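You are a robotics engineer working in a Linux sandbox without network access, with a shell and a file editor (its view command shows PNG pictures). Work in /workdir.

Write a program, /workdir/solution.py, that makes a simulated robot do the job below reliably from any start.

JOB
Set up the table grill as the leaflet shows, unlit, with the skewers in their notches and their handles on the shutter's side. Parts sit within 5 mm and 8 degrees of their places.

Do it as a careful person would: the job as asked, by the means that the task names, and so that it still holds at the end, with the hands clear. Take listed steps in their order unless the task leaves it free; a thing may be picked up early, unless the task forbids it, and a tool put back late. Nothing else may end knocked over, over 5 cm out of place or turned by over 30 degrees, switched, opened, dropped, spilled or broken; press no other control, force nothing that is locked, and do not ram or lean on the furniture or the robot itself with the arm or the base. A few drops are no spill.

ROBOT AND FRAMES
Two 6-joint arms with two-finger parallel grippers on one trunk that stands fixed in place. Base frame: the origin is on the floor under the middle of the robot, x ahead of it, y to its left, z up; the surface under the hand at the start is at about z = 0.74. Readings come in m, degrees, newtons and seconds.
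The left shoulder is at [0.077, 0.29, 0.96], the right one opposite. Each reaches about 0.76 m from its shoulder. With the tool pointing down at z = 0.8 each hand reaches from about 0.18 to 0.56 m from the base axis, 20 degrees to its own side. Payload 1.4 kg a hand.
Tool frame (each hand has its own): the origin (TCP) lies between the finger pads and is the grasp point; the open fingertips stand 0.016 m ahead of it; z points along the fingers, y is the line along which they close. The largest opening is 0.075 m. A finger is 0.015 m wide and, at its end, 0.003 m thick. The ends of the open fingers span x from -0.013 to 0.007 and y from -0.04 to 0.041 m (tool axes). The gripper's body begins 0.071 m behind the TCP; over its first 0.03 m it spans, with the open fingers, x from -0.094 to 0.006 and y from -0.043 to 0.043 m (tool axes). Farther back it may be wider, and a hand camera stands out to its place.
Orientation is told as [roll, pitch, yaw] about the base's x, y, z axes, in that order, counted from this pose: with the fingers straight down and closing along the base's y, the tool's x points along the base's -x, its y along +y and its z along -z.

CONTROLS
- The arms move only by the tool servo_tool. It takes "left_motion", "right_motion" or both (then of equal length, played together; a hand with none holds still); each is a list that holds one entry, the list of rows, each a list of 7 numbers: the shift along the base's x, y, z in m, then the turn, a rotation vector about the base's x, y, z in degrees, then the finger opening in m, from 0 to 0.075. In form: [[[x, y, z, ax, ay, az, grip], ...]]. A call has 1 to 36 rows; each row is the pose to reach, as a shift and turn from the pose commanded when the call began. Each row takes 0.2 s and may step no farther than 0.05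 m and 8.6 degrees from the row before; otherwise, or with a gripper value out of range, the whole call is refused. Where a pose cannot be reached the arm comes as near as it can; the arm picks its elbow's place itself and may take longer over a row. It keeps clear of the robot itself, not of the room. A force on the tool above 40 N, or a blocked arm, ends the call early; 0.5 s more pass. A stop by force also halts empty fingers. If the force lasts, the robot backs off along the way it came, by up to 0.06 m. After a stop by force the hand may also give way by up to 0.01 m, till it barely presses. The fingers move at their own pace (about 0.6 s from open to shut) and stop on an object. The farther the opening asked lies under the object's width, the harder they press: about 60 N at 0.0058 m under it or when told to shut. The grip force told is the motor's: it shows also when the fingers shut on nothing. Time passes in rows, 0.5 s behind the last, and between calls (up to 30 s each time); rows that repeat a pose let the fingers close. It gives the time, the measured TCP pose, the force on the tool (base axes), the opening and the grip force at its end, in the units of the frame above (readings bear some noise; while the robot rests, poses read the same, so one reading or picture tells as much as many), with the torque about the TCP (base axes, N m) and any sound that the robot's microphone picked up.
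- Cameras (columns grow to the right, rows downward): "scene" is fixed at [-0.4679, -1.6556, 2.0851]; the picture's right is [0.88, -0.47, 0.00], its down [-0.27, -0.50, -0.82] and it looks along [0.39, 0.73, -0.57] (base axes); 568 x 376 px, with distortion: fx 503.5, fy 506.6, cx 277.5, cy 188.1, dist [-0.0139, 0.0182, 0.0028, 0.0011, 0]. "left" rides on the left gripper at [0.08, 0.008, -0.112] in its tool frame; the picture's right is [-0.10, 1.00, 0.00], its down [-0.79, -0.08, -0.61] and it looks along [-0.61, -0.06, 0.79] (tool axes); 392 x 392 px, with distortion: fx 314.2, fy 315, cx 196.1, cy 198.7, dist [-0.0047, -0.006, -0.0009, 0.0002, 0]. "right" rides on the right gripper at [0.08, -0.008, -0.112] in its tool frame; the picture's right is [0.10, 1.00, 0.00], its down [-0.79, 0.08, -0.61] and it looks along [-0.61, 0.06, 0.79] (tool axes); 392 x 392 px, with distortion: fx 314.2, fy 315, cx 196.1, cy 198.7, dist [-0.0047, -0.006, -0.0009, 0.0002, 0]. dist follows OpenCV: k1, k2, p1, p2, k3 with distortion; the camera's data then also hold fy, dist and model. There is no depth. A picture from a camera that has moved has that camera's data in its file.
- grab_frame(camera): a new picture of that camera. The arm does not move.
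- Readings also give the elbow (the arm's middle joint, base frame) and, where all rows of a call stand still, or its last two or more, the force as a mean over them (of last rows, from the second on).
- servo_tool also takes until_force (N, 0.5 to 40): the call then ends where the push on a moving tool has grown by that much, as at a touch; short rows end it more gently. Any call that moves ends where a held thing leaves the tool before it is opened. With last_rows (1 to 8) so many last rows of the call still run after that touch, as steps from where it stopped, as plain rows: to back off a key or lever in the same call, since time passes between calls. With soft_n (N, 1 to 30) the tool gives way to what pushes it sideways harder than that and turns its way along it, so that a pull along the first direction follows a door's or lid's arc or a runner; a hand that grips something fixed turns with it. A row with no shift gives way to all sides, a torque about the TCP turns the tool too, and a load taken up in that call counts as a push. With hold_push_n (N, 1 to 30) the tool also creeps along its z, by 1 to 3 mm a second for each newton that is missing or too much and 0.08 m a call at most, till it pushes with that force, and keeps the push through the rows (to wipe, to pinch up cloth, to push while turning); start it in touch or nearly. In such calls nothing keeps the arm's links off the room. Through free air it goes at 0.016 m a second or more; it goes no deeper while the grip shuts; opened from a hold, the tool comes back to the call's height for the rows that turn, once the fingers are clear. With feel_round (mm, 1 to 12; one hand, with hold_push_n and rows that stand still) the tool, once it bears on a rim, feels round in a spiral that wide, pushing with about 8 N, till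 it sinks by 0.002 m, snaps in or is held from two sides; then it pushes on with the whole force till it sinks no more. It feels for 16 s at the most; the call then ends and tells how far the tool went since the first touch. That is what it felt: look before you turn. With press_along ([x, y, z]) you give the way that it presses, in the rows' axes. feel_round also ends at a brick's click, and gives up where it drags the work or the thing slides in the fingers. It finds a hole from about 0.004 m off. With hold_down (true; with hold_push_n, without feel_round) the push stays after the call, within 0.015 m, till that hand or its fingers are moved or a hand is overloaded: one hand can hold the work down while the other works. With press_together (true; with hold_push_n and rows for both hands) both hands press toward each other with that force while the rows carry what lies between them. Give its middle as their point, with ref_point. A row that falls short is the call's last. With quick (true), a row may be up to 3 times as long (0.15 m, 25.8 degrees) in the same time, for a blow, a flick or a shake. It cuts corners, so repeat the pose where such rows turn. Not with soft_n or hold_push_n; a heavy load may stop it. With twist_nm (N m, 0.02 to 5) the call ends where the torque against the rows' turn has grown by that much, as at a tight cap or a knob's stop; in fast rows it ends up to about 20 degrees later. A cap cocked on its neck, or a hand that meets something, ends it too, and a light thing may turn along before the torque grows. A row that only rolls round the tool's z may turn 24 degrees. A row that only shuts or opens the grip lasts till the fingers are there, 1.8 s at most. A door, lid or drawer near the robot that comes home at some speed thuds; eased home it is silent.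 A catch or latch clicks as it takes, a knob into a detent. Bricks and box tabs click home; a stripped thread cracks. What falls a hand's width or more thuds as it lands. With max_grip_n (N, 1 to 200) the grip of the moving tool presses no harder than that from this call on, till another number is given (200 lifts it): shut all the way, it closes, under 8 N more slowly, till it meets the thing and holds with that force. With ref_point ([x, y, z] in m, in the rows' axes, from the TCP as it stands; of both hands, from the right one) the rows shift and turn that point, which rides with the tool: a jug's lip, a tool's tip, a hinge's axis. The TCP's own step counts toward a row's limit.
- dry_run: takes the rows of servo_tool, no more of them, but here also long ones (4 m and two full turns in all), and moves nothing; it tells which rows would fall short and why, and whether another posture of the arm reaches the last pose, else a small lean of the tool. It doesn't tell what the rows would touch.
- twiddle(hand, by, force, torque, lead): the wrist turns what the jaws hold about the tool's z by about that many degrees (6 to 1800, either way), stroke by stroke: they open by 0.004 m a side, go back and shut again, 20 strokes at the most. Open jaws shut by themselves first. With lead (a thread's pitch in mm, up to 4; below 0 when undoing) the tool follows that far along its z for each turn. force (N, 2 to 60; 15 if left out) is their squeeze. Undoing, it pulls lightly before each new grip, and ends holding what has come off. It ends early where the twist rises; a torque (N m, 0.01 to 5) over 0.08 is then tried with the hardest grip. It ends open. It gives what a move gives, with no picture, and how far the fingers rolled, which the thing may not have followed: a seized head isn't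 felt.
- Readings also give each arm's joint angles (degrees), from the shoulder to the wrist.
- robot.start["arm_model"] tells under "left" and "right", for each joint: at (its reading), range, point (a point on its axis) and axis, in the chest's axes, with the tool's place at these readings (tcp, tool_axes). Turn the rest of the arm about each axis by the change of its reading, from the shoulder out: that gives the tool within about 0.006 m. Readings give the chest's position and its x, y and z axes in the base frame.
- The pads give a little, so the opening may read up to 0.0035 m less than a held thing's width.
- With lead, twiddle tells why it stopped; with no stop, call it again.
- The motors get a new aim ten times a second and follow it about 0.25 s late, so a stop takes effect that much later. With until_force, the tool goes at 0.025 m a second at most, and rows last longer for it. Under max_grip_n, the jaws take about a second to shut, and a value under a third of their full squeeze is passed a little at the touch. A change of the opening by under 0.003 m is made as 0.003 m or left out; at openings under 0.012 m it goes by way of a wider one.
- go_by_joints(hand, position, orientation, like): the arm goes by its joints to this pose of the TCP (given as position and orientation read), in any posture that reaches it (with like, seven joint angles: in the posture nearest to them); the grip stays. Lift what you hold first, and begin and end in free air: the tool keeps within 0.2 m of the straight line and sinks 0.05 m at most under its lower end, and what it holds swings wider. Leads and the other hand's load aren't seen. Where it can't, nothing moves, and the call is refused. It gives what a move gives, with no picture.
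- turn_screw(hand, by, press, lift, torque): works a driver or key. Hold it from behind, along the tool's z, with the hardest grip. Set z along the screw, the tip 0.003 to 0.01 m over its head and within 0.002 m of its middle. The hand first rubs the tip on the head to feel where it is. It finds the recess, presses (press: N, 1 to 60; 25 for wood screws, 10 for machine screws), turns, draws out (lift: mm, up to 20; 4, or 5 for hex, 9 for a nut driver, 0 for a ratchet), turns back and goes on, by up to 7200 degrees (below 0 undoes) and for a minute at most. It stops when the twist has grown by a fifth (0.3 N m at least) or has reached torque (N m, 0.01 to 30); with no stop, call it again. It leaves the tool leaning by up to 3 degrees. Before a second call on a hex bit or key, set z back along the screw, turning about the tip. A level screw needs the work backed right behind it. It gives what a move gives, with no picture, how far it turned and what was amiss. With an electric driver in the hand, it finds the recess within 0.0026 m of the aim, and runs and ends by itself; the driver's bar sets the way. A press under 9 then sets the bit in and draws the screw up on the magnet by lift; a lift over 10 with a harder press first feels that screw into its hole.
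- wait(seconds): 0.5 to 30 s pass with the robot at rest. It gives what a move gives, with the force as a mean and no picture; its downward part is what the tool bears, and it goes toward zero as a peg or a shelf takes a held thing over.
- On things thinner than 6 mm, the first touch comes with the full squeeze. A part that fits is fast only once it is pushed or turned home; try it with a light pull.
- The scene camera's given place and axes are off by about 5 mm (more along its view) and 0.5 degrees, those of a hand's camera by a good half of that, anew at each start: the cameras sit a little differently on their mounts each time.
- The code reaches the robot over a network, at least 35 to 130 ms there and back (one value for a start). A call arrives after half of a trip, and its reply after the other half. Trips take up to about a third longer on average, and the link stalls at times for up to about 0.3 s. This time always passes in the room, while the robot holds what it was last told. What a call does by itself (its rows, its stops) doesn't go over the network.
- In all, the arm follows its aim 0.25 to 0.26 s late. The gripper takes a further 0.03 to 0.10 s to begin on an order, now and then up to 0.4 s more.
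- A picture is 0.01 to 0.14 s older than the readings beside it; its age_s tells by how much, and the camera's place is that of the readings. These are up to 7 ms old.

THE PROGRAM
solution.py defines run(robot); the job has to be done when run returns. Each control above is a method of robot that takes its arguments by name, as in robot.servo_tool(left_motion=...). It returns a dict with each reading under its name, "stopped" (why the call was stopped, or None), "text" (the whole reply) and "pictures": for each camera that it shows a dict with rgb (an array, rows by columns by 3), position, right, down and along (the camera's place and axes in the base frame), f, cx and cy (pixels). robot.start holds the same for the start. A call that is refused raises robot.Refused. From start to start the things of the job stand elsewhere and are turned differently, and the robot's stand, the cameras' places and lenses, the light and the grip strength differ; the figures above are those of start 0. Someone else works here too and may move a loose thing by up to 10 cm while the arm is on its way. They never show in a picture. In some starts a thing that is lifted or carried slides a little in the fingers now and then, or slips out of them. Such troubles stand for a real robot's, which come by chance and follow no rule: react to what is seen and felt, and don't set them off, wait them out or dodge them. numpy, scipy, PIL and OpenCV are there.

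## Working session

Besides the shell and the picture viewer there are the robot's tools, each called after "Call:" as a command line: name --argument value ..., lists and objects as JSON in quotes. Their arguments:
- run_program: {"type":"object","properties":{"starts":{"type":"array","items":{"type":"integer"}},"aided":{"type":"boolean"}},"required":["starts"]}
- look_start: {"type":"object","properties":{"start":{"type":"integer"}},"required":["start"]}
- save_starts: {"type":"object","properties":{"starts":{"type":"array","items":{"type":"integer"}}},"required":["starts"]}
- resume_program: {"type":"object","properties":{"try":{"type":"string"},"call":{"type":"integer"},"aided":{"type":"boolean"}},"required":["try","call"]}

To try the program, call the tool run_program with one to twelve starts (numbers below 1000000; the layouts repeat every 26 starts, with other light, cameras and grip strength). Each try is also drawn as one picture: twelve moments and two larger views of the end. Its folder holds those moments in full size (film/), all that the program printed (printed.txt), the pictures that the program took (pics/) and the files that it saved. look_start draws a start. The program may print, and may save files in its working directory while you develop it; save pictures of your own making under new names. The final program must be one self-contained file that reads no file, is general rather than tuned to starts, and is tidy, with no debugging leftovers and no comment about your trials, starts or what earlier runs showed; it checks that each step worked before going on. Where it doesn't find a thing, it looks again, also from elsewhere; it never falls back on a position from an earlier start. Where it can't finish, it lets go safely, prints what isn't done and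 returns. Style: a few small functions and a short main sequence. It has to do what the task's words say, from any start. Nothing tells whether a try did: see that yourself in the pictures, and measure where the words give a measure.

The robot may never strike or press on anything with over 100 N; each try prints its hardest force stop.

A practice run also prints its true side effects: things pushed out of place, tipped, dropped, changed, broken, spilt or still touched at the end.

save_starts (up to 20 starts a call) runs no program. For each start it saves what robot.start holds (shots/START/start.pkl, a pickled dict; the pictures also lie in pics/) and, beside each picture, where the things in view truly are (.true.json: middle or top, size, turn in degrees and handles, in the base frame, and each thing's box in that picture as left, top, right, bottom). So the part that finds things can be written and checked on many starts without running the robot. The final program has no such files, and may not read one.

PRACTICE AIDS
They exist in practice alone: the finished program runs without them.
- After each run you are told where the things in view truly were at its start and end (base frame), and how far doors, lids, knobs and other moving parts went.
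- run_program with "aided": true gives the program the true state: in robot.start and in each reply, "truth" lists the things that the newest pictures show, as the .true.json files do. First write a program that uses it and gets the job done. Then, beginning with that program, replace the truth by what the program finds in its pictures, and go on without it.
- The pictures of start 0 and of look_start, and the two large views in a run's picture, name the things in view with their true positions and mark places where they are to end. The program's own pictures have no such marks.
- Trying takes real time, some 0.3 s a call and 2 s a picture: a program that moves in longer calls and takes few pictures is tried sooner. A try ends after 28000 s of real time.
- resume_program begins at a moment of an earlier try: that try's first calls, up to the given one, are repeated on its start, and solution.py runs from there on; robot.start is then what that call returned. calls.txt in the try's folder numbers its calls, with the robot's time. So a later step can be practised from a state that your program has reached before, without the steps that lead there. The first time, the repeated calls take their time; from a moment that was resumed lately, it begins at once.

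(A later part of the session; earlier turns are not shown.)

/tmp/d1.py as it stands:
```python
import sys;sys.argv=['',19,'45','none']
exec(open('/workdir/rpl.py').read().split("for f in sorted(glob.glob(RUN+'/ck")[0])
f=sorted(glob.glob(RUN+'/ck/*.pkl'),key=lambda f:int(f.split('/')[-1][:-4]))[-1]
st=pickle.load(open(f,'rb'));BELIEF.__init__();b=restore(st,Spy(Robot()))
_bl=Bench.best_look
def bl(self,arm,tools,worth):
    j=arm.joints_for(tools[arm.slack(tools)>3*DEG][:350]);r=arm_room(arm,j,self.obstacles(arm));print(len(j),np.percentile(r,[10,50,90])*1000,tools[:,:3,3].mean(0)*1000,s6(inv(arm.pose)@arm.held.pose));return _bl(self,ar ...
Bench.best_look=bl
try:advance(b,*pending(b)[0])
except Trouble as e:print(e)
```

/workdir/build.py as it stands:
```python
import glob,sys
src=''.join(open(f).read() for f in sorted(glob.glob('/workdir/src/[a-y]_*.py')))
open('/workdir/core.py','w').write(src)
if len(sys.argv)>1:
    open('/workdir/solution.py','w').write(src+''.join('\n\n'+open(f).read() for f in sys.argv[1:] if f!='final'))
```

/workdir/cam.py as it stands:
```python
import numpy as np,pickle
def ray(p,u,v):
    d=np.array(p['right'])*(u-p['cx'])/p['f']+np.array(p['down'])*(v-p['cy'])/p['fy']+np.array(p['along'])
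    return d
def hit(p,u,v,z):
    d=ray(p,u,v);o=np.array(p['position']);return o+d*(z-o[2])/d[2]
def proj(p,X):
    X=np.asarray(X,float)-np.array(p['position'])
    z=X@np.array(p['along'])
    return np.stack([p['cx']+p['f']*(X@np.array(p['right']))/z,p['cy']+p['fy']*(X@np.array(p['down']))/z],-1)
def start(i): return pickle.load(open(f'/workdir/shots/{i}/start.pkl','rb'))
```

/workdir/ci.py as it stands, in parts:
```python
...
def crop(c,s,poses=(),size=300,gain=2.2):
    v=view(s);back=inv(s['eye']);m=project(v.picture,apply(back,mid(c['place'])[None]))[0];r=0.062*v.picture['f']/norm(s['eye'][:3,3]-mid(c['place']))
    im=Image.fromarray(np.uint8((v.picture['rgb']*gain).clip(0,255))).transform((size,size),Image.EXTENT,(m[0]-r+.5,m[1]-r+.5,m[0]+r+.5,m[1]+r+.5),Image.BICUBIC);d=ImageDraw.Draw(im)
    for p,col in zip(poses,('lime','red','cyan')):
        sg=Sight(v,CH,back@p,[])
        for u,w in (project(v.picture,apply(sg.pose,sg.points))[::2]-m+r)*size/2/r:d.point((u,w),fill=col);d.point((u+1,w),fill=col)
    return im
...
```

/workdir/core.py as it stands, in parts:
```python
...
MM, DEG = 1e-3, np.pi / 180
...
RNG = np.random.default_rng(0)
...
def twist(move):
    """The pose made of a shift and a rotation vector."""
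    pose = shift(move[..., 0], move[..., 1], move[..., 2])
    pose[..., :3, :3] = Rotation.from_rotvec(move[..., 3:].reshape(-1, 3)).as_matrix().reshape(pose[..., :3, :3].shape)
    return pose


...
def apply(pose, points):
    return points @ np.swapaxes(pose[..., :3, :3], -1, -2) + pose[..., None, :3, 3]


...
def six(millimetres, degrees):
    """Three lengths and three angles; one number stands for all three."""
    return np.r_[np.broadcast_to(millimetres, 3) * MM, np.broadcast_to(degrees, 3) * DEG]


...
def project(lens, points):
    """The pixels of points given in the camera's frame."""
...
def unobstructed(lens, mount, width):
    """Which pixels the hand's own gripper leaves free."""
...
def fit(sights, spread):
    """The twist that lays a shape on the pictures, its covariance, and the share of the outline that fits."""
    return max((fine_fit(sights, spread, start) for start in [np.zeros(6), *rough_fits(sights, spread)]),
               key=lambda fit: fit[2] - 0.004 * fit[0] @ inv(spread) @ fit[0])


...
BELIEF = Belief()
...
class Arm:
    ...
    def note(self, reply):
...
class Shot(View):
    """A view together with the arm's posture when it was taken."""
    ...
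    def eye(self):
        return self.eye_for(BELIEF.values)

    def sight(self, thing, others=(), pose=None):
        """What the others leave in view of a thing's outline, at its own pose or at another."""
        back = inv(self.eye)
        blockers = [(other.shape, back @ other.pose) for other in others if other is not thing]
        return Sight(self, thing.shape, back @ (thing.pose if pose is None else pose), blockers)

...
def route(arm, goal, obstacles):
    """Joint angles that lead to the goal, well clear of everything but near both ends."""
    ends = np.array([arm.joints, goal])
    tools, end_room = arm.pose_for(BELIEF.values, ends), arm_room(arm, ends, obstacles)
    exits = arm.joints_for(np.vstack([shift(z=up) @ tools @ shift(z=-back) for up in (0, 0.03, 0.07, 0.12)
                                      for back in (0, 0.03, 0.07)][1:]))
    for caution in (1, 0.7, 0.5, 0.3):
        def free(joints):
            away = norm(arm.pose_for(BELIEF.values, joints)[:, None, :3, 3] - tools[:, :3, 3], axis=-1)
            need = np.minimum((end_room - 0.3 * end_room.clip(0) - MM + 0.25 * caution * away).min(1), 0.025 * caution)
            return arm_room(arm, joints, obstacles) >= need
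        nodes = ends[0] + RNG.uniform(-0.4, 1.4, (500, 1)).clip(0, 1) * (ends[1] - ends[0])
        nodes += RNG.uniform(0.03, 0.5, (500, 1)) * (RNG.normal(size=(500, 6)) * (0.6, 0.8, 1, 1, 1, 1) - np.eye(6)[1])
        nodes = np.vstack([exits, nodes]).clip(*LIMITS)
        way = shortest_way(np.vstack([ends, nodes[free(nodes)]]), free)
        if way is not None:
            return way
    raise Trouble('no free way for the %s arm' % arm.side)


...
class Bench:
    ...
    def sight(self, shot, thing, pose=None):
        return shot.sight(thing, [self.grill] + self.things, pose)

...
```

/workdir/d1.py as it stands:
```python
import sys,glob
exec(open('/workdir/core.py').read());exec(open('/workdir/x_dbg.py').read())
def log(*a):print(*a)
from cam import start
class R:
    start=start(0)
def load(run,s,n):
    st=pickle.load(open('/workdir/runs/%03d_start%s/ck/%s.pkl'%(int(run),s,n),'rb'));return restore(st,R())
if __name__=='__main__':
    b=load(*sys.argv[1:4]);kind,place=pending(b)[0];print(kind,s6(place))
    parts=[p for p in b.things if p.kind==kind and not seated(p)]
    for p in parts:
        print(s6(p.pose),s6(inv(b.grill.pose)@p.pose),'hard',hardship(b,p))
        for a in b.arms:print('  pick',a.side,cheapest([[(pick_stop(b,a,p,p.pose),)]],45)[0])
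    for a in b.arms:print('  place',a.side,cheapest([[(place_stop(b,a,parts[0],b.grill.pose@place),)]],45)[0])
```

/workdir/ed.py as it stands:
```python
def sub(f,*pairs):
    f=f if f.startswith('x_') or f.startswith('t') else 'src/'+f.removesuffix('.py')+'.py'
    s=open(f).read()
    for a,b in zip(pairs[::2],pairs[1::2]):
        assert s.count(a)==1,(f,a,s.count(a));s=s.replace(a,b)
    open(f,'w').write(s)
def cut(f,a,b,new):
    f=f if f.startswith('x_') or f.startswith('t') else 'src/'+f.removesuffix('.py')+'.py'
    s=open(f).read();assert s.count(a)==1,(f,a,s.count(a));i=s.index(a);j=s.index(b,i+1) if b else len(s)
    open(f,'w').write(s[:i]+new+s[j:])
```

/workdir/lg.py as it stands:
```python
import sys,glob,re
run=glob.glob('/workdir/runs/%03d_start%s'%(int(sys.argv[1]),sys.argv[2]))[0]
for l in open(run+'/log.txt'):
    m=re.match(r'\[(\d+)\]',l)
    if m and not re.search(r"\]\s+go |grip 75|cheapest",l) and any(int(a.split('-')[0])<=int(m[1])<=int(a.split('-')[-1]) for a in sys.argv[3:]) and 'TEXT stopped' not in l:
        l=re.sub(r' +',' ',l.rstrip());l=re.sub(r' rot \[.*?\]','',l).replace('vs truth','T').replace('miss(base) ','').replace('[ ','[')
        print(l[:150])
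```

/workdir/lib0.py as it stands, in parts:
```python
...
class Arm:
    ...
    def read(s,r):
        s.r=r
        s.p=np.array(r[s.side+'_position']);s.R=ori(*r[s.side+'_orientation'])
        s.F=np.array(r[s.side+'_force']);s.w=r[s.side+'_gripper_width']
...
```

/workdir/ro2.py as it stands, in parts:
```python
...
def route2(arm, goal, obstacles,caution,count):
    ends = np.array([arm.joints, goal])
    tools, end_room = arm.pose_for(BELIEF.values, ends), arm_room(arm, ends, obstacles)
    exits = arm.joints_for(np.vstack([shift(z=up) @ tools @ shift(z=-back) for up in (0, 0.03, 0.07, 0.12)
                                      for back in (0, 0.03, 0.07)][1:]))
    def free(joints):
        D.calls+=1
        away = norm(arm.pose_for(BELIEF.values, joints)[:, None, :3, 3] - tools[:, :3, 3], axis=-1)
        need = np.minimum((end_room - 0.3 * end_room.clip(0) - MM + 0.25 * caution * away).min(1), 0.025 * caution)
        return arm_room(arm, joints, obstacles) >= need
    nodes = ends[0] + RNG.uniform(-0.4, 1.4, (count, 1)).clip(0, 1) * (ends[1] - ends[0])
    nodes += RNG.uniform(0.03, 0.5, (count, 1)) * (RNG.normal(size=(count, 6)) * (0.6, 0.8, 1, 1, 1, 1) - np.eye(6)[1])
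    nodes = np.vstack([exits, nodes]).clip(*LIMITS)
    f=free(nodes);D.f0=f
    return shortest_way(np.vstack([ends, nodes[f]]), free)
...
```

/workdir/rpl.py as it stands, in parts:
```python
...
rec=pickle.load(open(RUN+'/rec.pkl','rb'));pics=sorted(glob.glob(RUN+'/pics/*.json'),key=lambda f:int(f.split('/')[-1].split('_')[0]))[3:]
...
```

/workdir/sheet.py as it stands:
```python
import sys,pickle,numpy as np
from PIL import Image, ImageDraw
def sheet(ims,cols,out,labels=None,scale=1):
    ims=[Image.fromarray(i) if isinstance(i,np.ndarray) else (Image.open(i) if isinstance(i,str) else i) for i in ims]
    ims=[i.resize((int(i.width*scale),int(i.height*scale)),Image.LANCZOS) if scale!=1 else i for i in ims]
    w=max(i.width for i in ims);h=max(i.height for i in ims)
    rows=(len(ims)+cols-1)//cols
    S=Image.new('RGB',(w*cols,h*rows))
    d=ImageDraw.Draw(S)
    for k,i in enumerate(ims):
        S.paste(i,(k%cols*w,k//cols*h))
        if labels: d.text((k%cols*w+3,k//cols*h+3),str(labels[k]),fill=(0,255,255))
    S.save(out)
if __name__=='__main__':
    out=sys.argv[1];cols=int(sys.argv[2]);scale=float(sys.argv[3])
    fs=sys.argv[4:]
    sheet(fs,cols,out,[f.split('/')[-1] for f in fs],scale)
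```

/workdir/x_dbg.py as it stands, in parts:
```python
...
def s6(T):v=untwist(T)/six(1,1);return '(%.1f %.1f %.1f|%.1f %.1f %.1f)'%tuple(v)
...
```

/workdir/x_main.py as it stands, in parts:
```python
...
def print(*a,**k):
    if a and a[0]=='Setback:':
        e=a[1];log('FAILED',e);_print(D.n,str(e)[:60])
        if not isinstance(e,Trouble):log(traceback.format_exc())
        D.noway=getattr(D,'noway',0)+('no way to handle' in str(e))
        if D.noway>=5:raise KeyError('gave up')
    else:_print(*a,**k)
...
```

```bash
cd /workdir; cat > /tmp/e2.py <<'EOF'
from ed import *
sub('d_plan','for caution in (1, 0.7, 0.5, 0.3):','for caution, count in itertools.product((1, 0.7, 0.5, 0.3), (80, 300)):',
'''RNG.uniform(-0.4, 1.4, (500, 1))''','RNG.uniform(-0.4, 1.4, (count, 1))','RNG.uniform(0.03, 0.5, (500, 1)) * (RNG.normal(size=(500, 6))','RNG.uniform(0.03, 0.5, (count, 1)) * (RNG.normal(size=(count, 6))')
EOF
PYTHONPATH=. python /tmp/e2.py; python build.py; python lg.py 26 153 517-535 583-588; ls runs/026_start153/ov | tr '\n' ' ' | cut -c600-1100; cat ov.py; grep -n "pushed" runs/026_start138/log.txt runs/026_start146/log.txt| cut -c1-170
```

```text
[517] move [1.4 -3. -5. ] F [2.9 -2.4 -4.9]
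[517] RAKE charcoal (753.8 17.7 740.1|-0.0 -0.0 70.4) left 0.03125 2.1453052 (23.3 0.0 29.4|0.0 -175.0 0.0)
[520] loc l rail 0.80*/0.80/0.81 148 moved (1.4 -0.2 0.6|-1.3 -0.1 0.1) T [-1.3 0.3 2.2] tilt 51
[522] move [-2. -0.2 -0.5] F [1.1 0.2 -3.4]
[523] move [2. 1.3 -2.3] F [7.3 -1.3 -4. ]
[523] pushed [-12.4 -34.9 -0. ] to (748.8 3.6 740.0|-0.0 -0.0 70.4) rail [-16.3 89.4 41.8]
[524] move [0. -0.1 -2.4] F [1.2 0.2 -6.3]
[526] loc l charcoal 0.89*/0.89* 68 moved (-0.0 2.7 -0.3|0.0 -0.0 -0.6) T [2.4 6.5 -0.1] tilt 0
[526] pushed -> (766.7 12.6 740.1|-0.0 -0.0 53.4) err [2.4 6.5 -0.1] tilt 0 rail (19.3 -0.2 30.7|0.1 174.9 2.0)
[528] loc l rail 0.80*/0.81/0.81 146 moved (0.1 -0.1 0.1|-0.2 -0.0 -0.1) T [-4.3 2.8 4.1] tilt 46
[530] move [1.6 0.7 7.5] F [0.8 -0.1 -2.3]
[531] move [0.8 -0.7 1.2] F [0.3 0.8 -2.8]
[531] pushed [-8.7 -36. -0. ] to (764.4 3.3 740.1|-0.0 -0.0 34.6) rail [-15.5 96.6 20.7]
[532] move [-0.9 0.3 -3. ] F [3.3 -0.9 -5.1]
[534] loc l charcoal 0.91*/0.95 28 moved (3.2 1.9 0.4|0.0 -0.0 2.5) T [25.2 29. -0.2] tilt 0
[534] pushed -> (794.9 -15.2 740.1|0.0 -0.0 -72.5) err [25.2 29. -0.2] tilt 0 rail (19.3 -0.3 30.6|-0.1 174.8 2.2)
[534] FAILED no way to handle the rail
[583] loc l platter 0.89 395 moved (-3.6 -4.2 -0.2|0.1 0.1 0.0) T
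[583] loc l rail 0.98 419 moved (0.4 0.6 0.1|0.3 -0.0 -0.9) T [-2.3 -25.8 -0.4] tilt 0
[583] loc l rail 0.88 427 moved (-1.1 -1.0 0.1|0.4 -0.0 0.1) T [20.4 -2. -0.6] tilt 0
[583] loc l charcoal 0.55 33 moved (7.2 8.9 -0.7|0.1 0.0 -3.7) T [-15.2 53.9 0.5] tilt 0
[583] loc l chicken 0.81 270 moved (-3.0 -0.7 -0.2|0.0 0.1 0.2) T [-0.3 -22.4 2.4] tilt 0
[583] loc l chicken 0.82 298 moved (-1.2 0.7 0.1|-0.0 0.0 -0.4) T [-0.4 -21. 2.6] tilt 0
[583] loc l chicken 0.77 300 moved (-0.8 1.2 0.0|0.0 0.0 -0.9) T [-2. -21.2 2.5] tilt 0
[583] loc l leek 0.79 334 moved (1.8 1.7 0.0|-0.0 0.0 3.0) T [-0.5 -21.8 2.8] tilt 0
[583] loc l leek 0.87 236 moved (-1.4 -0.1 0.0|-0.0 -0.0 -0.2) T [6.8 -23.6 2.2] tilt 0
[583] loc l holder 0.97 197 moved (-0.4 -2.7 -0.3|0.1 0.1 0.4) T
[583] things Counter({'charcoal': 4, 'chicken': 3, 'grate': 2, 'rail': 2, 'leek': 2, 'leaflet': 1, 'pan': 1, 'shutter': 1, 'platter': 1, 'holder': 1})
[583] CHECKPOINT 8 cpu 708 wall 2470
[583] barred 0 strain 24
[583] after (0.0 -22.0 0.0|-0.0 -0.0 -0.0) 14 24 14
[584] grip 32.0 -> 32.3
[587] loc l grill 0.36/0.56* 338 moved (0.0 -0.0 0.0|-0.0 0.0 0.0) T [20.6 -10.1 0.1]
[587] FAILED the fingers did not get round the wall of the grill
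 287.jpg 291.jpg 300.jpg 302.jpg 305.jpg 307.jpg 315.jpg 316.jpg 319.jpg 323.jpg 330.jpg 332.jpg 334.jpg 336.jpg 342.jpg 348.jpg 351.jpg 353.jpg 355.jpg 359.jpg 361.jpg 363.jpg 365.jpg 369.jpg 371.jpg 373.jpg 375.jpg 377.jpg 379.jpg 381.jpg 384.jpg 386.jpg 390.jpg 394.jpg 398.jpg 401.jpg 403.jpg 411.jpg 412.jpg 415.jpg 419.jpg 426.jpg 428.jpg 430.jpg 432.jpg 436.jpg 438.jpg 443.jpg 445.jpg 447.jpg 455.jpg 457.jpg 465.jpg 466.jpg 469.jpg 473.jpg 480.jpg 482.jpg 484.jpg 486.jpg 488.jpg 492.jpg 496.
import sys,glob,os
from sheet import sheet
run=glob.glob('/workdir/runs/%03d_start%s'%(int(sys.argv[1]),sys.argv[2]))[0]
scale=float(os.environ.get('S',0.55));fs=[];lb=[]
for a in sys.argv[3:]:
    raw=a.endswith('r');a=a.rstrip('r');lo,hi=(a.split('-')*2)[:2]
    for n in range(int(lo),int(hi)+1):
        f=glob.glob('%s/ov/%03d.jpg'%(run,n)) if not raw else []
        f=f if not raw else glob.glob('%s/pics/%03d_[lr]*.png'%(run,n))
        if f:fs.append(f[0]);lb.append(n)
from PIL import Image
s=int(784*scale)
sheet([Image.open(f).resize((s,s),Image.LANCZOS) for f in fs],min(len(fs),max(1,1600//s)),'/workdir/view/a.png',lb)
runs/026_start138/log.txt:1161:[506]   pushed [-5.4 36.6  0. ] to (756.2 145.2 740.0|0.0 -0.0 -81.6) rail [ 66.8 -71.5 -20.7]
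runs/026_start138/log.txt:1166:[509]   pushed -> (756.5 156.5 740.0|-0.0 -0.1 -28.8) err [-13.9 -23.4   0.1] tilt 0 rail (-4.6 -0.2 40.9|0.2 -139.8 -0.1)
runs/026_start138/log.txt:1176:[514]   pushed [34.7 63.1 -0. ] to (778.4 196.3 740.0|-0.0 -0.1 -66.4) rail [ 97.3  10.4 -20.7]
runs/026_start138/log.txt:1180:[517]   pushed -> (771.7 132.6 740.0|-0.1 -0.2 -92.8) err [-1.7 -0.4  0.1] tilt 0 rail (-4.6 -0.3 41.0|0.2 -139.8 -0.1)
runs/026_start138/log.txt:1190:[522]   pushed [ 1.8 37.  -0.1] to (772.4 147.6 740.0|-0.1 -0.2 -92.8) rail [ 67.8 -70.6 -20.7]
runs/026_start138/log.txt:1195:[525]   pushed -> (770.5 137.7 740.0|-0.1 0.0 148.3) err [16.8 16.4  0.1] tilt 0 rail (-4.6 -0.3 41.1|0.2 -139.8 -0.1)
runs/026_start138/log.txt:1205:[530]   pushed [11.  71.2 -0. ] to (777.1 179.9 740.0|0.1 -0.0 -165.7) rail [ 96.4 -18.7 -18.7]
runs/026_start138/log.txt:1210:[533]   pushed -> (785.2 203.7 740.0|-0.0 -0.0 -91.9) err [-1.6 -4.6  0.1] tilt 0 rail (-4.5 -0.3 41.2|0.2 -139.7 -0.1)
runs/026_start138/log.txt:1220:[538]   pushed [-13.3  34.5  -0. ] to (782.9 209.6 740.0|-0.0 -0.0 -111.2) rail [ 87.6 -43.4 -20.8]
runs/026_start138/log.txt:1225:[541]   pushed -> (783.6 205.4 740.0|0.0 -0.1 -89.9) err [-2.7 -6.9  0.2] tilt 0 rail (-4.6 -0.3 41.3|0.2 -139.7 0.0)
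runs/026_start138/log.txt:1235:[546]   pushed [-14.5  34.1  -0.1] to (781.1 211.2 740.0|0.0 -0.1 -109.2) rail [ 97.5   6.5 -21.1]
runs/026_start138/log.txt:1239:[549]   pushed -> (786.2 214.0 740.1|-0.0 -0.1 -94.0) err [-3.1 -3.9  0.2] tilt 0 rail (-4.6 -0.3 41.4|0.2 -139.7 0.0)
runs/026_start138/log.txt:1249:[554]   pushed [-12.  35.  -0.] to (784.1 220.0 740.1|-0.0 -0.1 -113.3) rail [ 97.6   6.9 -20.7]
runs/026_start138/log.txt:1615:[748]   pushed [-62.7  35.4  -0. ] to (763.2 245.0 740.0|-0.0 -0.1 -161.7) rail [-83.9 -35.9  40.9]
runs/026_start138/log.txt:1619:[751]   pushed -> (759.6 257.5 740.0|-0.1 -0.1 -133.9) err [-2.8  0.3  0.3] tilt 0 rail (-5.4 -0.1 38.2|-169.1 0.0 61.6)
runs/026_start138/log.txt:1628:[756]   pushed [ 26.7 -25.7   0. ] to (763.4 253.9 740.0|-0.1 -0.1 -152.5) rail [-98.1   3.   19.4]
runs/026_start138/log.txt:1632:[759]   pushed -> (782.6 244.4 740.0|0.0 0.0 -20.8) err [  6.5 -13.    0.4] tilt 0 rail (-5.4 -0.1 38.3|-169.1 -0.0 61.6)
runs/026_start138/log.txt:1641:[764]   pushed [-1.9 52.   0. ] to (781.5 274.3 740.0|0.0 0.0 -17.9) rail [-93.1  31.5  18.5]
runs/026_start138/log.txt:1645:[767]   pushed -> (768.6 275.0 740.0|0.0 0.0 -152.0) err [-5.   1.1  0.4] tilt 0 rail (-2.8 -0.1 40.3|-167.6 -0.0 65.6)
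runs/026_start146/log.txt:760:[375]   pushed [-22.9 -29.1   0. ] to (730.0 64.2 740.0|-0.0 0.1 -49.5) rail [-42.3  88.2  21. ]
runs/026_start146/log.txt:765:[378]   pushed -> (720.3 60.9 740.0|0.0 0.0 -68.1) err [-4.6 -0.9  0.3] tilt 0 rail (-10.2 -0.2 38.0|-171.2 0.3 47.9)
runs/026_start146/log.txt:774:[383]   pushed [34.3 13.8 -0. ] to (729.4 64.6 740.0|0.0 0.0 -49.5) rail [-40.9  88.9  20.7]
runs/026_start146/log.txt:779:[386]   pushed -> (735.2 69.1 740.0|-0.0 -0.1 -64.3) err [-5.7 -1.7  0.2] tilt 0 rail (-10.5 -0.3 38.2|-171.0 0.4 47.7)
runs/026_start146/log.txt:789:[391]   pushed [-33.3 -16.1  -0. ] to (726.3 64.8 740.0|-0.0 -0.1 -45.7) rail [-43.8  87.4  20.9]
runs/026_start146/log.txt:794:[394]   pushed -> (722.5 56.3 740.0|0.0 0.0 -25.6) err [-3.8 -1.   0.3] tilt 0 rail (-10.6 -0.3 38.2|-170.9 0.4 47.6)
runs/026_start146/log.txt:804:[399]   pushed [16.  33.4  0. ] to (724.8 61.0 740.0|0.0 0.0 -44.3) rail [-64.1  74.2  19.5]
runs/026_start146/log.txt:809:[402]   pushed -> (726.1 61.4 740.0|-0.0 -0.1 -48.9) err [-4.2 -1.9  0.3] tilt 0 rail (-10.5 -0.3 38.1|-170.9 0.4 47.7)
runs/026_start146/log.txt:819:[407]   pushed [16.2 33.3 -0. ] to (732.7 74.8 740.0|-0.0 -0.1 -46.1) rail [-14.6  73.2  66.6]
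runs/026_start146/log.txt:824:[410]   pushed -> (737.6 69.5 740.0|0.0 0.0 -63.1) err [-2.8  1.7  0.3] tilt 0 rail (-10.6 -0.3 38.2|-170.9 0.4 47.7)
runs/026_start146/log.txt:834:[415]   pushed [-33.  -16.7  -0. ] to (725.5 63.4 740.0|0.0 0.0 -51.8) rail [-43.4  87.6  21.2]
runs/026_start146/log.txt:839:[418]   pushed -> (717.6 57.9 740.0|0.0 0.0 -58.6) err [-2.5  0.1  0.3] tilt 0 rail (-10.6 -0.3 38.2|-170.9 0.4 47.7)
```

```bash
cd /workdir; python lg.py 26 153 535-582 | grep -v "^\[[0-9]*\] move" | head -50; S=0.5 python ov.py 26 153 520 526 528 534
```

```text
[537] loc l grill 0.87*/0.87 618 moved (0.3 0.6 1.3|0.1 -0.2 0.1) T [-4.7 -15.6 0. ]
[538] loc l rail 0.81*/0.82/0.82 147 moved (-0.0 -0.0 0.1|-0.1 0.0 0.0) T [1.3 -0.7 1.2] tilt 24
[538] loc l grill 0.88*/0.89 619 moved (0.1 -0.0 0.1|0.0 -0.0 -0.0) T [-4.7 -15.6 0. ]
[538] release (-0.0 -0.0 1.0|0.0 -0.0 -0.0) opening 20
[541] loc l rail 0.82*/0.82/0.82 147 moved (0.0 0.0 -0.0|0.0 -0.0 -0.0) T [0.8 -2.5 1.6] tilt 1
[545] loc l rail 0.84*/0.83/0.84 147 moved (0.0 -0.0 -0.0|-0.0 -0.1 -0.0) T [-0.1 -2.3 1.1] tilt 1
[545] bottom rail [0.2 1.7 0.5] top 0.7
[545] before release TRUE [-35.5 -133.9 -85.6] yaw -10 tilt 1
[546] grip 20.4 -> 20.8
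[552] loc l grill 0.84 594 moved (-1.3 1.0 0.2|0.2 0.2 0.1) T [-4.7 -15.6 0. ]
[554] loc l grill 0.84 538 moved (-0.6 -0.1 -0.7|-0.1 0.1 0.1) T [-4.7 -15.6 0. ]
[556] loc l grill 0.90*/0.92 281 moved (-1.3 1.5 -0.5|0.1 0.1 0.1) T
[558] loc l grill 0.91*/0.94 420 moved (0.8 -0.2 -0.6|-0.1 0.1 -0.1) T
[560] loc l grill 0.91 95 moved (0.5 -0.6 0.8|-0.0 -0.1 -0.0) T [-4.6 -15.5 -0. ]
[566] loc l grill 0.91*/0.89 502 moved (-0.6 1.5 0.1|0.1 0.1 0.0) T [-4.6 -15.5 -0. ]
[568] loc l grill 0.91*/0.91 339 moved (0.5 -0.7 0.5|-0.0 -0.0 -0.1) T [-4.6 -15.6 -0. ]
[570] loc l grill 0.96 589 moved (-0.6 1.7 -0.3|0.1 0.0 0.1) T [-4.6 -15.5 -0. ]
[575] loc r grill 0.87 470 moved (-1.1 1.5 -0.6|0.0 0.0 -0.0) T [-4.6 -15.5 -0. ]
[577] loc r grill 0.91 447 moved (-0.2 -0.9 0.6|0.1 0.0 -0.0) T [-4.6 -15.5 0. ]
[579] loc r grill 0.93 60 moved (0.3 1.0 0.8|0.1 0.0 -0.1) T
[581] loc r grill 0.41/0.68* 346 moved (0.4 27.1 -0.2|-0.3 -0.6 1.1) T [20.6 -9.9 0.1]
```

View /workdir/view/a.png

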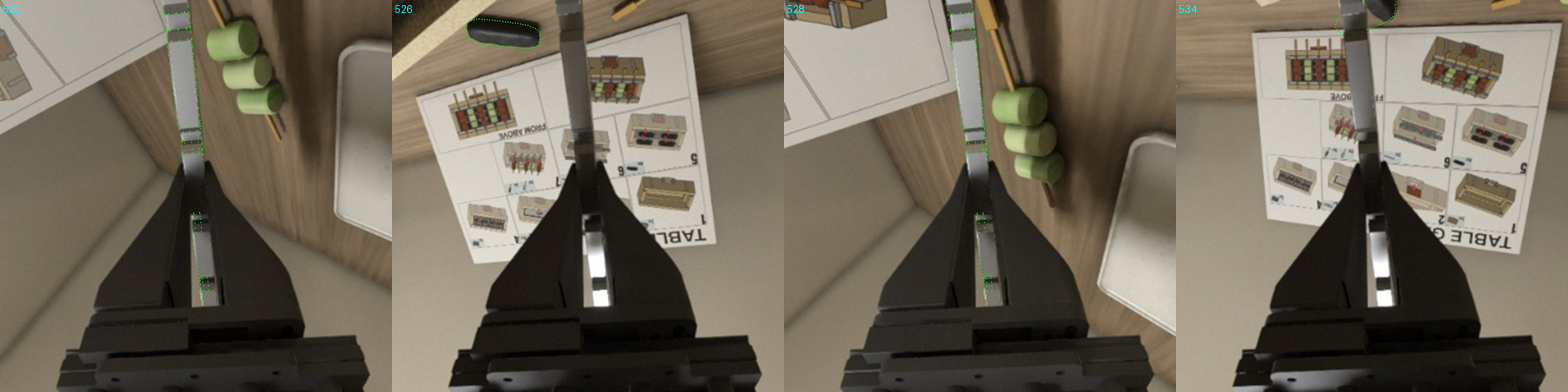

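```bash
cd /workdir; S=0.65 python ov.py 26 153 577 579 581; grep -n "^\[58[01]\]\|^\[57[89]\]" runs/026_start153/log.txt | cut -c1-200; grep -h "loc . grill" runs/02[3-6]*/log.txt | grep "/0\.[0-9]*\*" | cut -c1-150 | head -40
```

```text
1004:[578]   go r [ -0.9   8.2  96.1  55.7 -18.7  80.7] miss [ 0.1  0.2 -0.7  0.5 -0.2  0.7] 0.1s
1005:[579]   loc r grill 0.93 60 moved (0.3 1.0 0.8|0.1 0.0 -0.1) vs truth 
1006:[580]   go r [  7.3  45.4  40.9  69.7 -21.9  78.1] miss [-0.2  0.   0.2 -0.6 -0.2 -0.1] 0.1s
1007:[581]   loc r grill 0.41/0.68* 346 moved (0.4 27.1 -0.2|-0.3 -0.6 1.1) vs truth [20.6 -9.9  0.1]
[290]   loc l grill 0.69/0.87* 223 moved (3.5 -1.9 -0.6|-0.2 -0.0 -0.2) vs truth [-4.   6.6 -0.2]
[528]   loc r grill 0.91*/0.91* 356 moved (-1.1 0.2 1.1|0.1 0.2 0.1) vs truth [-2.7  9.8 -0.3]
[34]   loc r grill 0.28/0.47* 276 moved (0.0 0.0 0.0|0.0 0.0 -0.0) vs truth 
[40]   loc r grill 0.38/0.47* 621 moved (0.0 0.0 0.0|-0.0 -0.0 -0.0) vs truth [ 6.6 -3.6 -0. ]
[102]   loc r grill 0.35/0.45* 972 moved (0.0 0.0 0.0|-0.0 -0.0 -0.0) vs truth [ 4.6 -5.3 -0. ]
[108]   loc r grill 0.73/0.93* 336 moved (1.9 -36.3 -27.1|-1.9 -0.3 -0.1) vs truth 
[110]   loc r grill 0.29/0.56* 589 moved (-0.0 0.0 -0.0|-0.0 0.0 0.0) vs truth [-4.8 -8.1 -0.1]
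[151]   loc r grill 0.56/0.66* 947 moved (-0.0 -0.0 0.0|-0.0 0.0 0.0) vs truth [ -4.4 -12.5  -0.3]
[153]   loc r grill 0.31/0.42* 780 moved (0.0 0.0 0.0|-0.0 -0.0 0.0) vs truth [ -4.4 -12.5  -0.3]
[181]   loc r grill 0.37/0.53* 798 moved (0.0 0.0 0.0|-0.0 0.0 -0.0) vs truth [ -0.1 -10.9  -0. ]
[185]   loc r grill 0.77/0.90* 530 moved (4.3 -9.1 0.1|0.3 -0.6 0.7) vs truth [ -9.5 -13.7   0. ]
[189]   loc r grill 0.52/0.76* 170 moved (-11.1 11.5 1.8|0.2 0.2 -2.8) vs truth 
[271]   loc r grill 0.35/0.49* 693 moved (0.0 0.0 0.0|0.0 -0.0 -0.0) vs truth [ -5.2 -16.9  -0. ]
[309]   loc r grill 0.31/0.54* 420 moved (-0.0 0.0 0.0|-0.0 0.0 0.0) vs truth [ -4.2 -17.2  -0. ]
[311]   loc r grill 0.33/0.56* 927 moved (-0.0 -0.0 0.0|0.0 -0.0 0.0) vs truth [ -4.2 -17.2  -0. ]
[339]   loc r grill 0.27/0.39* 780 moved (-0.0 0.0 0.0|0.0 0.0 -0.0) vs truth [ -4.6 -16.1  -0. ]
[349]   loc r grill 0.37/0.47* 265 moved (0.0 0.0 -0.0|-0.0 -0.0 -0.0) vs truth [ -6.4 -16.7  -0. ]
[354]   loc r grill 0.37/0.45* 738 moved (-0.0 0.0 0.0|0.0 0.0 0.0) vs truth [ -6.4 -16.7  -0. ]
[356]   loc r grill 0.33/0.41* 817 moved (0.0 0.0 0.0|0.0 -0.0 0.0) vs truth [ -6.4 -16.7  -0. ]
[388]   loc r grill 0.29/0.43* 811 moved (-0.0 0.0 -0.0|0.0 -0.0 -0.0) vs truth [ -5.6 -16.8   0. ]
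[438]   loc r grill 0.36/0.48* 591 moved (0.0 -0.0 0.0|0.0 -0.0 -0.0) vs truth [ -5.5 -17.8  -0. ]
[454]   loc r grill 0.43/0.68* 505 moved (12.0 -6.8 -2.8|0.2 -0.3 -0.2) vs truth [-14.1 -29.6  -0.3]
[456]   loc r grill 0.73/0.84* 658 moved (-1.9 0.2 -5.1|-0.2 -1.1 -0.1) vs truth [-12.3 -26.8  -0.8]
[482]   loc r grill 0.39/0.48* 881 moved (0.0 0.0 -0.0|0.0 0.0 0.0) vs truth [ -9.9 -22.9  -0.6]
[516]   loc r grill 0.29/0.55* 853 moved (0.0 0.0 0.0|0.0 -0.0 0.0) vs truth [ -7.9 -20.8  -0. ]
[524]   loc r grill 0.37/0.61* 535 moved (12.0 -15.6 0.6|0.1 -0.2 0.5) vs truth [-23.  -31.6   0.1]
[28]   loc r grill 0.67/0.90* 802 moved (-12.1 -12.2 5.8|1.6 1.8 3.0) vs truth [  4.1 -12.1  -0. ]
[459]   loc l grill 0.58/0.89* 280 moved (-2.6 -13.5 -6.7|-1.3 0.0 -0.1) vs truth 
[1117]   loc l grill 0.42/0.92* 185 moved (10.4 10.2 3.2|0.8 0.2 -0.0) vs truth [-0.6 -2.   0.2]
[1137]   loc r grill 0.73/0.83* 221 moved (-7.7 -1.5 1.2|0.0 0.0 0.3) vs truth [-8.1  8.3  0.5]
[44]   loc r grill 0.52/0.78* 565 moved (-9.2 18.2 13.1|1.9 1.6 0.2) vs truth [  9.6 -13.4   0.1]
[177]   loc r grill 0.79/0.88* 382 moved (-2.4 -1.1 -0.6|-0.1 0.1 0.1) vs truth [  5.5 -11.8  -0.1]
[324]   loc r grill 0.89*/0.89* 396 moved (0.5 -0.4 -0.0|-0.0 -0.1 0.1) vs truth [  6.5 -12.2  -0.3]
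[374]   loc r grill 0.79/0.92* 236 moved (-2.6 -0.7 0.8|0.2 0.3 0.2) vs truth [  5.6 -10.   -0.2]
[613]   loc l grill 0.65/0.89* 388 moved (5.5 6.4 1.2|0.1 -0.0 -0.0) vs truth [-1.2  6.6  0.1]
[615]   loc l grill 0.70/0.86* 483 moved (-7.0 -6.4 -2.1|0.1 0.4 0.3) vs truth [-8.5 11.5 -0.3]
[738]   loc l grill 0.42/0.52* 335 moved (-0.0 0.0 -0.0|-0.0 0.0 -0.0) vs truth [-8.6  9.  -0.4]
[92]   loc r grill 0.82/0.92* 295 moved (-4.2 -1.2 -0.4|-0.1 0.0 0.3) vs truth [-9.8  9.2 -0.1]
[318]   loc l grill 0.33/0.80* 535 moved (4.1 -15.6 -1.3|-0.3 0.1 12.2) vs truth [-7.8  4.9 -0.2]
[565]   loc l grill 0.43/0.73* 199 moved (-1.2 -10.3 0.5|-0.1 0.2 -0.4) vs truth [-16.6   2.4  -0.1]
```

View /workdir/view/a.png

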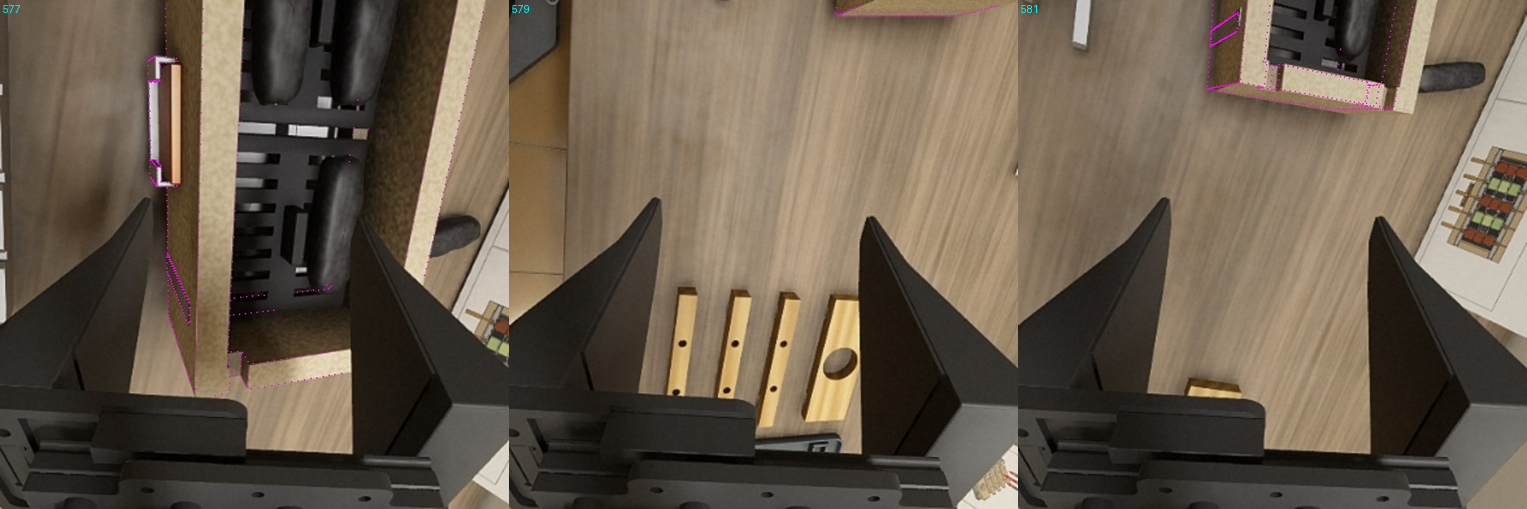

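```bash
cd /workdir; ls runs/026_start153/pics | grep "^58"; python - <<'EOF'
from PIL import Image
a=Image.open('/workdir/runs/026_start153/ov/581.jpg').crop((250,0,784,260)).resize((1602,780),Image.LANCZOS);a.save('/workdir/view/a.png')
EOF
python - <<'EOF'
import pickle,numpy as np
np.set_printoptions(precision=4,suppress=True,linewidth=200)
r=pickle.load(open('/workdir/runs/026_start153/rec.pkl','rb'))
for i in (577,578,579,580,581):
    a,q=r[i];print(i+1,list(a),{k:q[k] for k in q if k in('clock','right_position','right_orientation','right_joint angles','right_force')})
EOF
cat runs/026_start153/pics/581_right.json | head -c 700
```

```text
586_left.json
586_left.png
589_left.json
589_left.png
578 ['right_motion'] {'clock': 1438.5, 'right_position': [0.4403, -0.2107, 1.0143], 'right_orientation': [23.3, 14.5, -75.9], 'right_force': [3.3, -0.8, -0.3], 'right_joint angles': [-0.9, 8.5, 0.0, 95.4, 56.3, 71.1, 81.3]}
579 ['camera'] {}
580 ['right_motion'] {'clock': 1441.2, 'right_position': [0.5715, -0.1334, 1.0235], 'right_orientation': [29.4, 14.4, -62.3], 'right_force': [-5.7, -0.1, -1.7], 'right_joint angles': [7.1, 45.5, 0.0, 40.9, 69.2, 67.9, 78.0]}
581 ['camera'] {}
582 ['right_motion'] {'clock': 1448.0, 'right_position': [0.6524, -0.2526, 0.8952], 'right_orientation': [-29.6, 18.0, 93.0], 'right_force': [-4.8, -2.3, -0.6], 'right_joint angles': [14.4, 55.3, 0.0, 54.3, 42.9, 111.1, -88.7]}cat: runs/026_start153/pics/581_right.json: No such file or directory
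```

View /workdir/view/a.png

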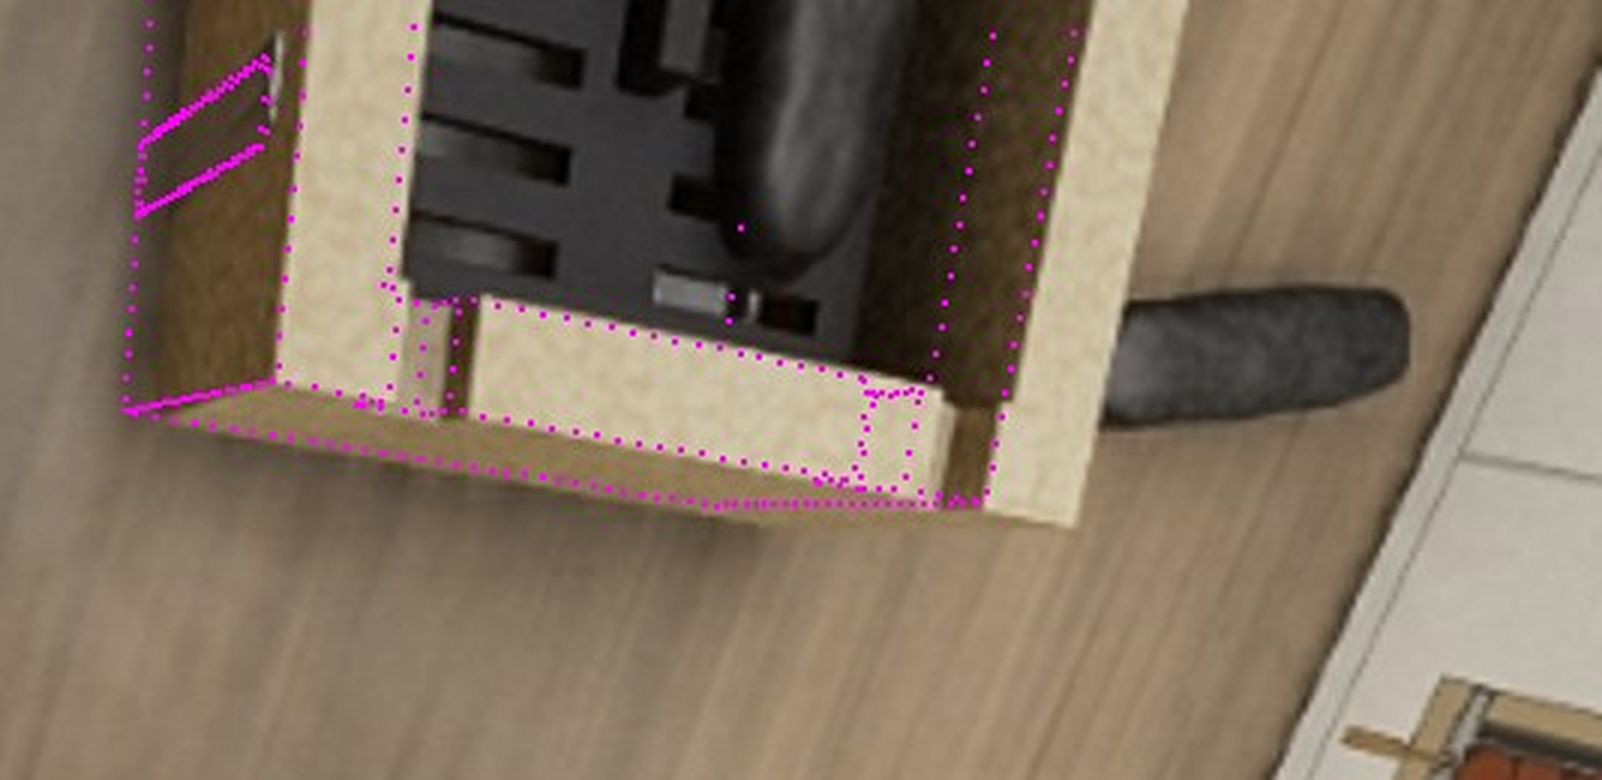

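```bash
cd /workdir; export OMP_NUM_THREADS=1; cat > g5.py <<'EOF'
import sys
exec(open('/workdir/d1.py').read().split("if __name__")[0])
b=load(26,153,507);arm=b.arms[1]
print('offsets',BELIEF.values[arm.offsets]/DEG,'sd',np.sqrt(np.diag(BELIEF.spread))[arm.offsets]/DEG,'sag',BELIEF.values[arm.sag]/DEG,np.sqrt(np.diag(BELIEF.spread))[arm.sag]/DEG)
r=pickle.load(open('/workdir/runs/026_start153/rec.pkl','rb'))
for n in (577,581):
    arm.note(r[n-2][1]);print(arm.joints/DEG)
    pic=dict(arm.lens,rgb=np.array(Image.open('/workdir/runs/026_start153/ov/%d.jpg'%n).resize((392,392),Image.LANCZOS)))
    shot=Shot(arm,pic,unobstructed(pic,inv(arm.pose)@arm.camera.pose,arm.width))
    s=shot.sight(b.grill,b.things)
    for sp in (six(2,.5),six(10,2),six(20,4)):
      for k in range(2):
        m,l,sh=fit([s],np.diag(sp**2));print(n,s6(twist(m)),'%.2f'%sh,len(s.points))
im=Image.fromarray(pic['rgb']).resize((784,784));d=ImageDraw.Draw(im)
for u,v in project(pic,apply(s.pose,s.points))*2:d.rectangle((u-1,v-1,u+1,v+1),fill=(0,255,0))
im.crop((200,0,784,300)).resize((1168,600)).save('view/a.png')
EOF
python g5.py
```

```text
offsets [-1.1  1.2 -1.5  7.6 -0.2  2.8] sd [0.6 0.3 0.3 0.2 0.1 0.2] sag [0.6 1.3 0.3] [0.2 0.5 0.5]
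[ 27.1  47.8  65.3  37.3 -12.7 102.5]
577 (-1.8 -1.4 -0.2|0.0 0.0 0.1) 0.91 445
577 (-1.8 -1.4 -0.2|0.0 0.0 0.1) 0.91 445
577 (-1.9 -1.5 -0.2|0.0 0.1 0.1) 0.92 445
577 (-1.7 -1.4 -0.2|0.0 -0.0 0.1) 0.92 445
577 (-1.7 -1.4 -0.2|0.0 -0.0 0.1) 0.92 445
577 (-1.7 -1.4 -0.2|0.0 -0.0 0.1) 0.92 445
[  7.1  45.4  41.1  69.1 -22.1  78. ]
581 (0.4 2.5 -1.6|-1.1 -0.8 0.7) 0.51 309
581 (1.0 5.5 4.6|-0.1 -0.8 0.8) 0.54 309
581 (0.5 25.1 2.3|-0.9 -0.8 1.1) 0.82 309
581 (0.3 27.1 0.4|-0.3 -0.9 1.1) 0.84 309
581 (-0.3 28.8 -2.6|0.0 -0.8 1.0) 0.82 309
581 (-0.2 27.4 -4.9|-1.0 -0.9 1.0) 0.83 309
```

View /workdir/view/a.png

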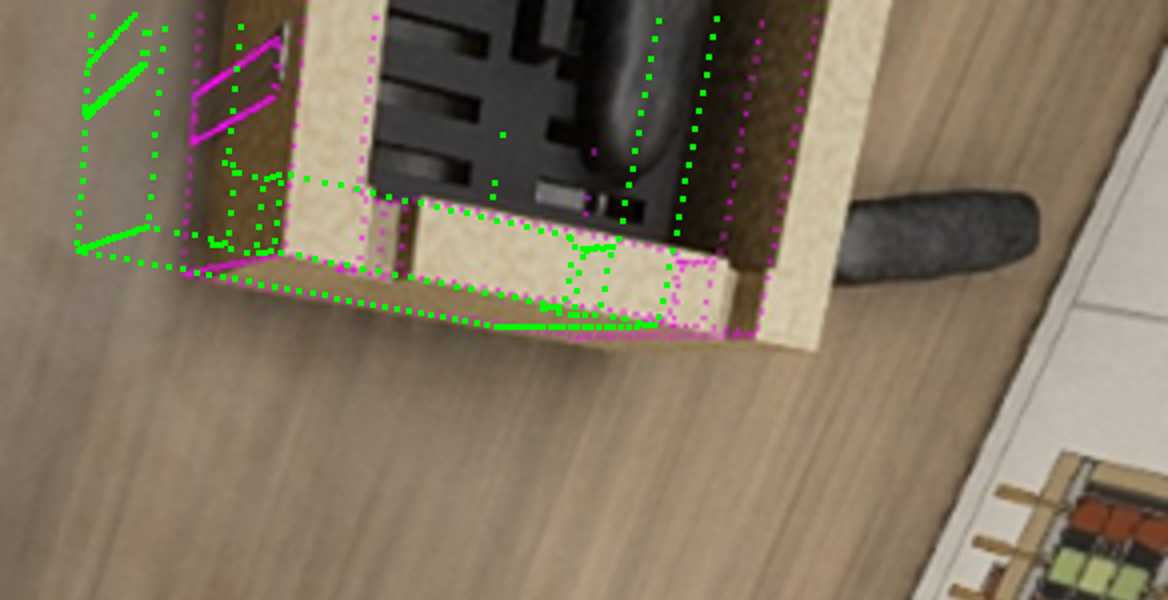

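```bash
cd /workdir; export OMP_NUM_THREADS=1; cat > g5.py <<'EOF'
import sys
exec(open('/workdir/d1.py').read().split("if __name__")[0])
b=load(26,153,507);arm=b.arms[1]
r=pickle.load(open('/workdir/runs/026_start153/rec.pkl','rb'))
arm.note(r[577][1]);j0=arm.joints;arm.note(r[579][1]);j1=arm.joints
im=np.array(Image.open('/workdir/runs/026_start153/ov/581.jpg'));f=im.astype(int);mask=np.uint8((f[...,2]-f[...,1]>15)&(f[...,0]-f[...,1]>25))
im=cv2.inpaint(im,cv2.dilate(mask,np.ones((3,3),np.uint8)),2,cv2.INPAINT_TELEA)
pic=dict(arm.lens,rgb=np.array(Image.fromarray(im).resize((392,392),Image.LANCZOS)))
free=unobstructed(pic,inv(arm.pose)@arm.camera.pose,arm.width)
def tr(j,tag,sp=six(3,.7)):
    arm.joints=j;shot=Shot(arm,pic,free);s=shot.sight(b.grill,b.things);m,l,sh=fit([s],np.diag(sp**2));print(tag,s6(twist(m)),'%.2f'%sh,len(s.points))
for t in np.arange(.5,1.01,.1):tr(j0+t*(j1-j0),'t%.1f'%t)
for k in (1,2,3):
    for d in (-9,-6,-3,3,6,9):tr(j1+np.eye(6)[k]*d*DEG,'j%d %d'%(k+1,d))
print(np.array(r[579][0]['right_motion'][0])*(1000,1000,1000,1,1,1,1000))
EOF
python g5.py
```

```text
t0.5 (5.0 -2.9 -1.7|1.3 1.7 -1.3) 0.51 217
t0.6 (0.8 0.9 4.3|-0.7 0.4 0.2) 0.51 241
t0.7 (4.1 1.8 1.3|0.2 0.9 -1.2) 0.61 262
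t0.8 (14.8 8.7 3.3|-1.1 0.7 -0.7) 0.70 288
t0.9 (9.1 1.6 1.5|-0.6 -0.7 0.0) 0.48 294
t1.0 (1.0 8.3 1.4|-1.1 -0.8 1.0) 0.46 308
j2 -9 (3.7 1.9 -2.0|-0.1 0.3 0.4) 0.23 345
j2 -6 (4.2 4.5 2.8|-0.7 0.7 0.6) 0.29 343
j2 -3 (0.4 -1.0 -0.8|-0.0 -1.2 0.6) 0.36 317
j2 3 (2.6 10.6 7.3|-1.4 0.1 0.5) 0.80 298
j2 6 (2.8 1.9 -6.8|-1.5 0.6 0.4) 0.72 288
j2 9 (4.6 -5.8 -5.9|-0.1 1.3 -0.2) 0.58 278
j3 -9 (-1.2 -4.4 -7.1|0.6 0.8 0.1) 0.26 274
j3 -6 (2.0 2.8 2.8|-0.1 -0.8 0.5) 0.26 288
j3 -3 (1.6 -1.3 4.3|0.4 -1.0 0.3) 0.32 299
j3 3 (1.0 7.9 12.2|0.7 0.1 0.3) 0.86 318
j3 6 (-1.4 -9.3 -8.0|-0.8 0.3 0.2) 0.87 318
j3 9 (-1.1 -13.2 0.2|-0.5 1.0 -0.1) 0.50 319
j4 -9 (5.2 -4.0 5.0|-0.1 -0.2 -0.4) 0.33 224
j4 -6 (4.3 0.8 4.0|-0.1 -0.3 -0.5) 0.27 257
j4 -3 (3.5 5.1 1.8|0.2 -1.1 1.0) 0.38 287
j4 3 (-2.2 4.1 -5.8|-2.7 -0.5 0.7) 0.73 322
j4 6 (-2.6 -9.3 11.0|1.4 0.1 -0.0) 0.79 328
j4 9 (-6.2 3.4 -2.7|-0.2 0.2 0.3) 0.43 358
[[ 23.3   8.9   7.7   0.2  -0.7   1.7  75. ]
 [ 45.4  18.7  13.2   0.5  -1.5   3.5  75. ]
 [ 65.9  29.4  16.6   0.8  -2.2   5.2  75. ]
 [ 84.8  40.8  17.9   1.   -2.9   6.9  75. ]
 [101.8  53.   17.1   1.3  -3.6   8.7  75. ]
 [116.7  65.7  14.4   1.6  -4.3  10.4  75. ]
 [129.3  78.8   9.8   1.9  -5.1  12.1  75. ]
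 [129.3  78.8   9.8   1.9  -5.1  12.1  75. ]
 [129.3  78.8   9.8   1.9  -5.1  12.1  75. ]]
```

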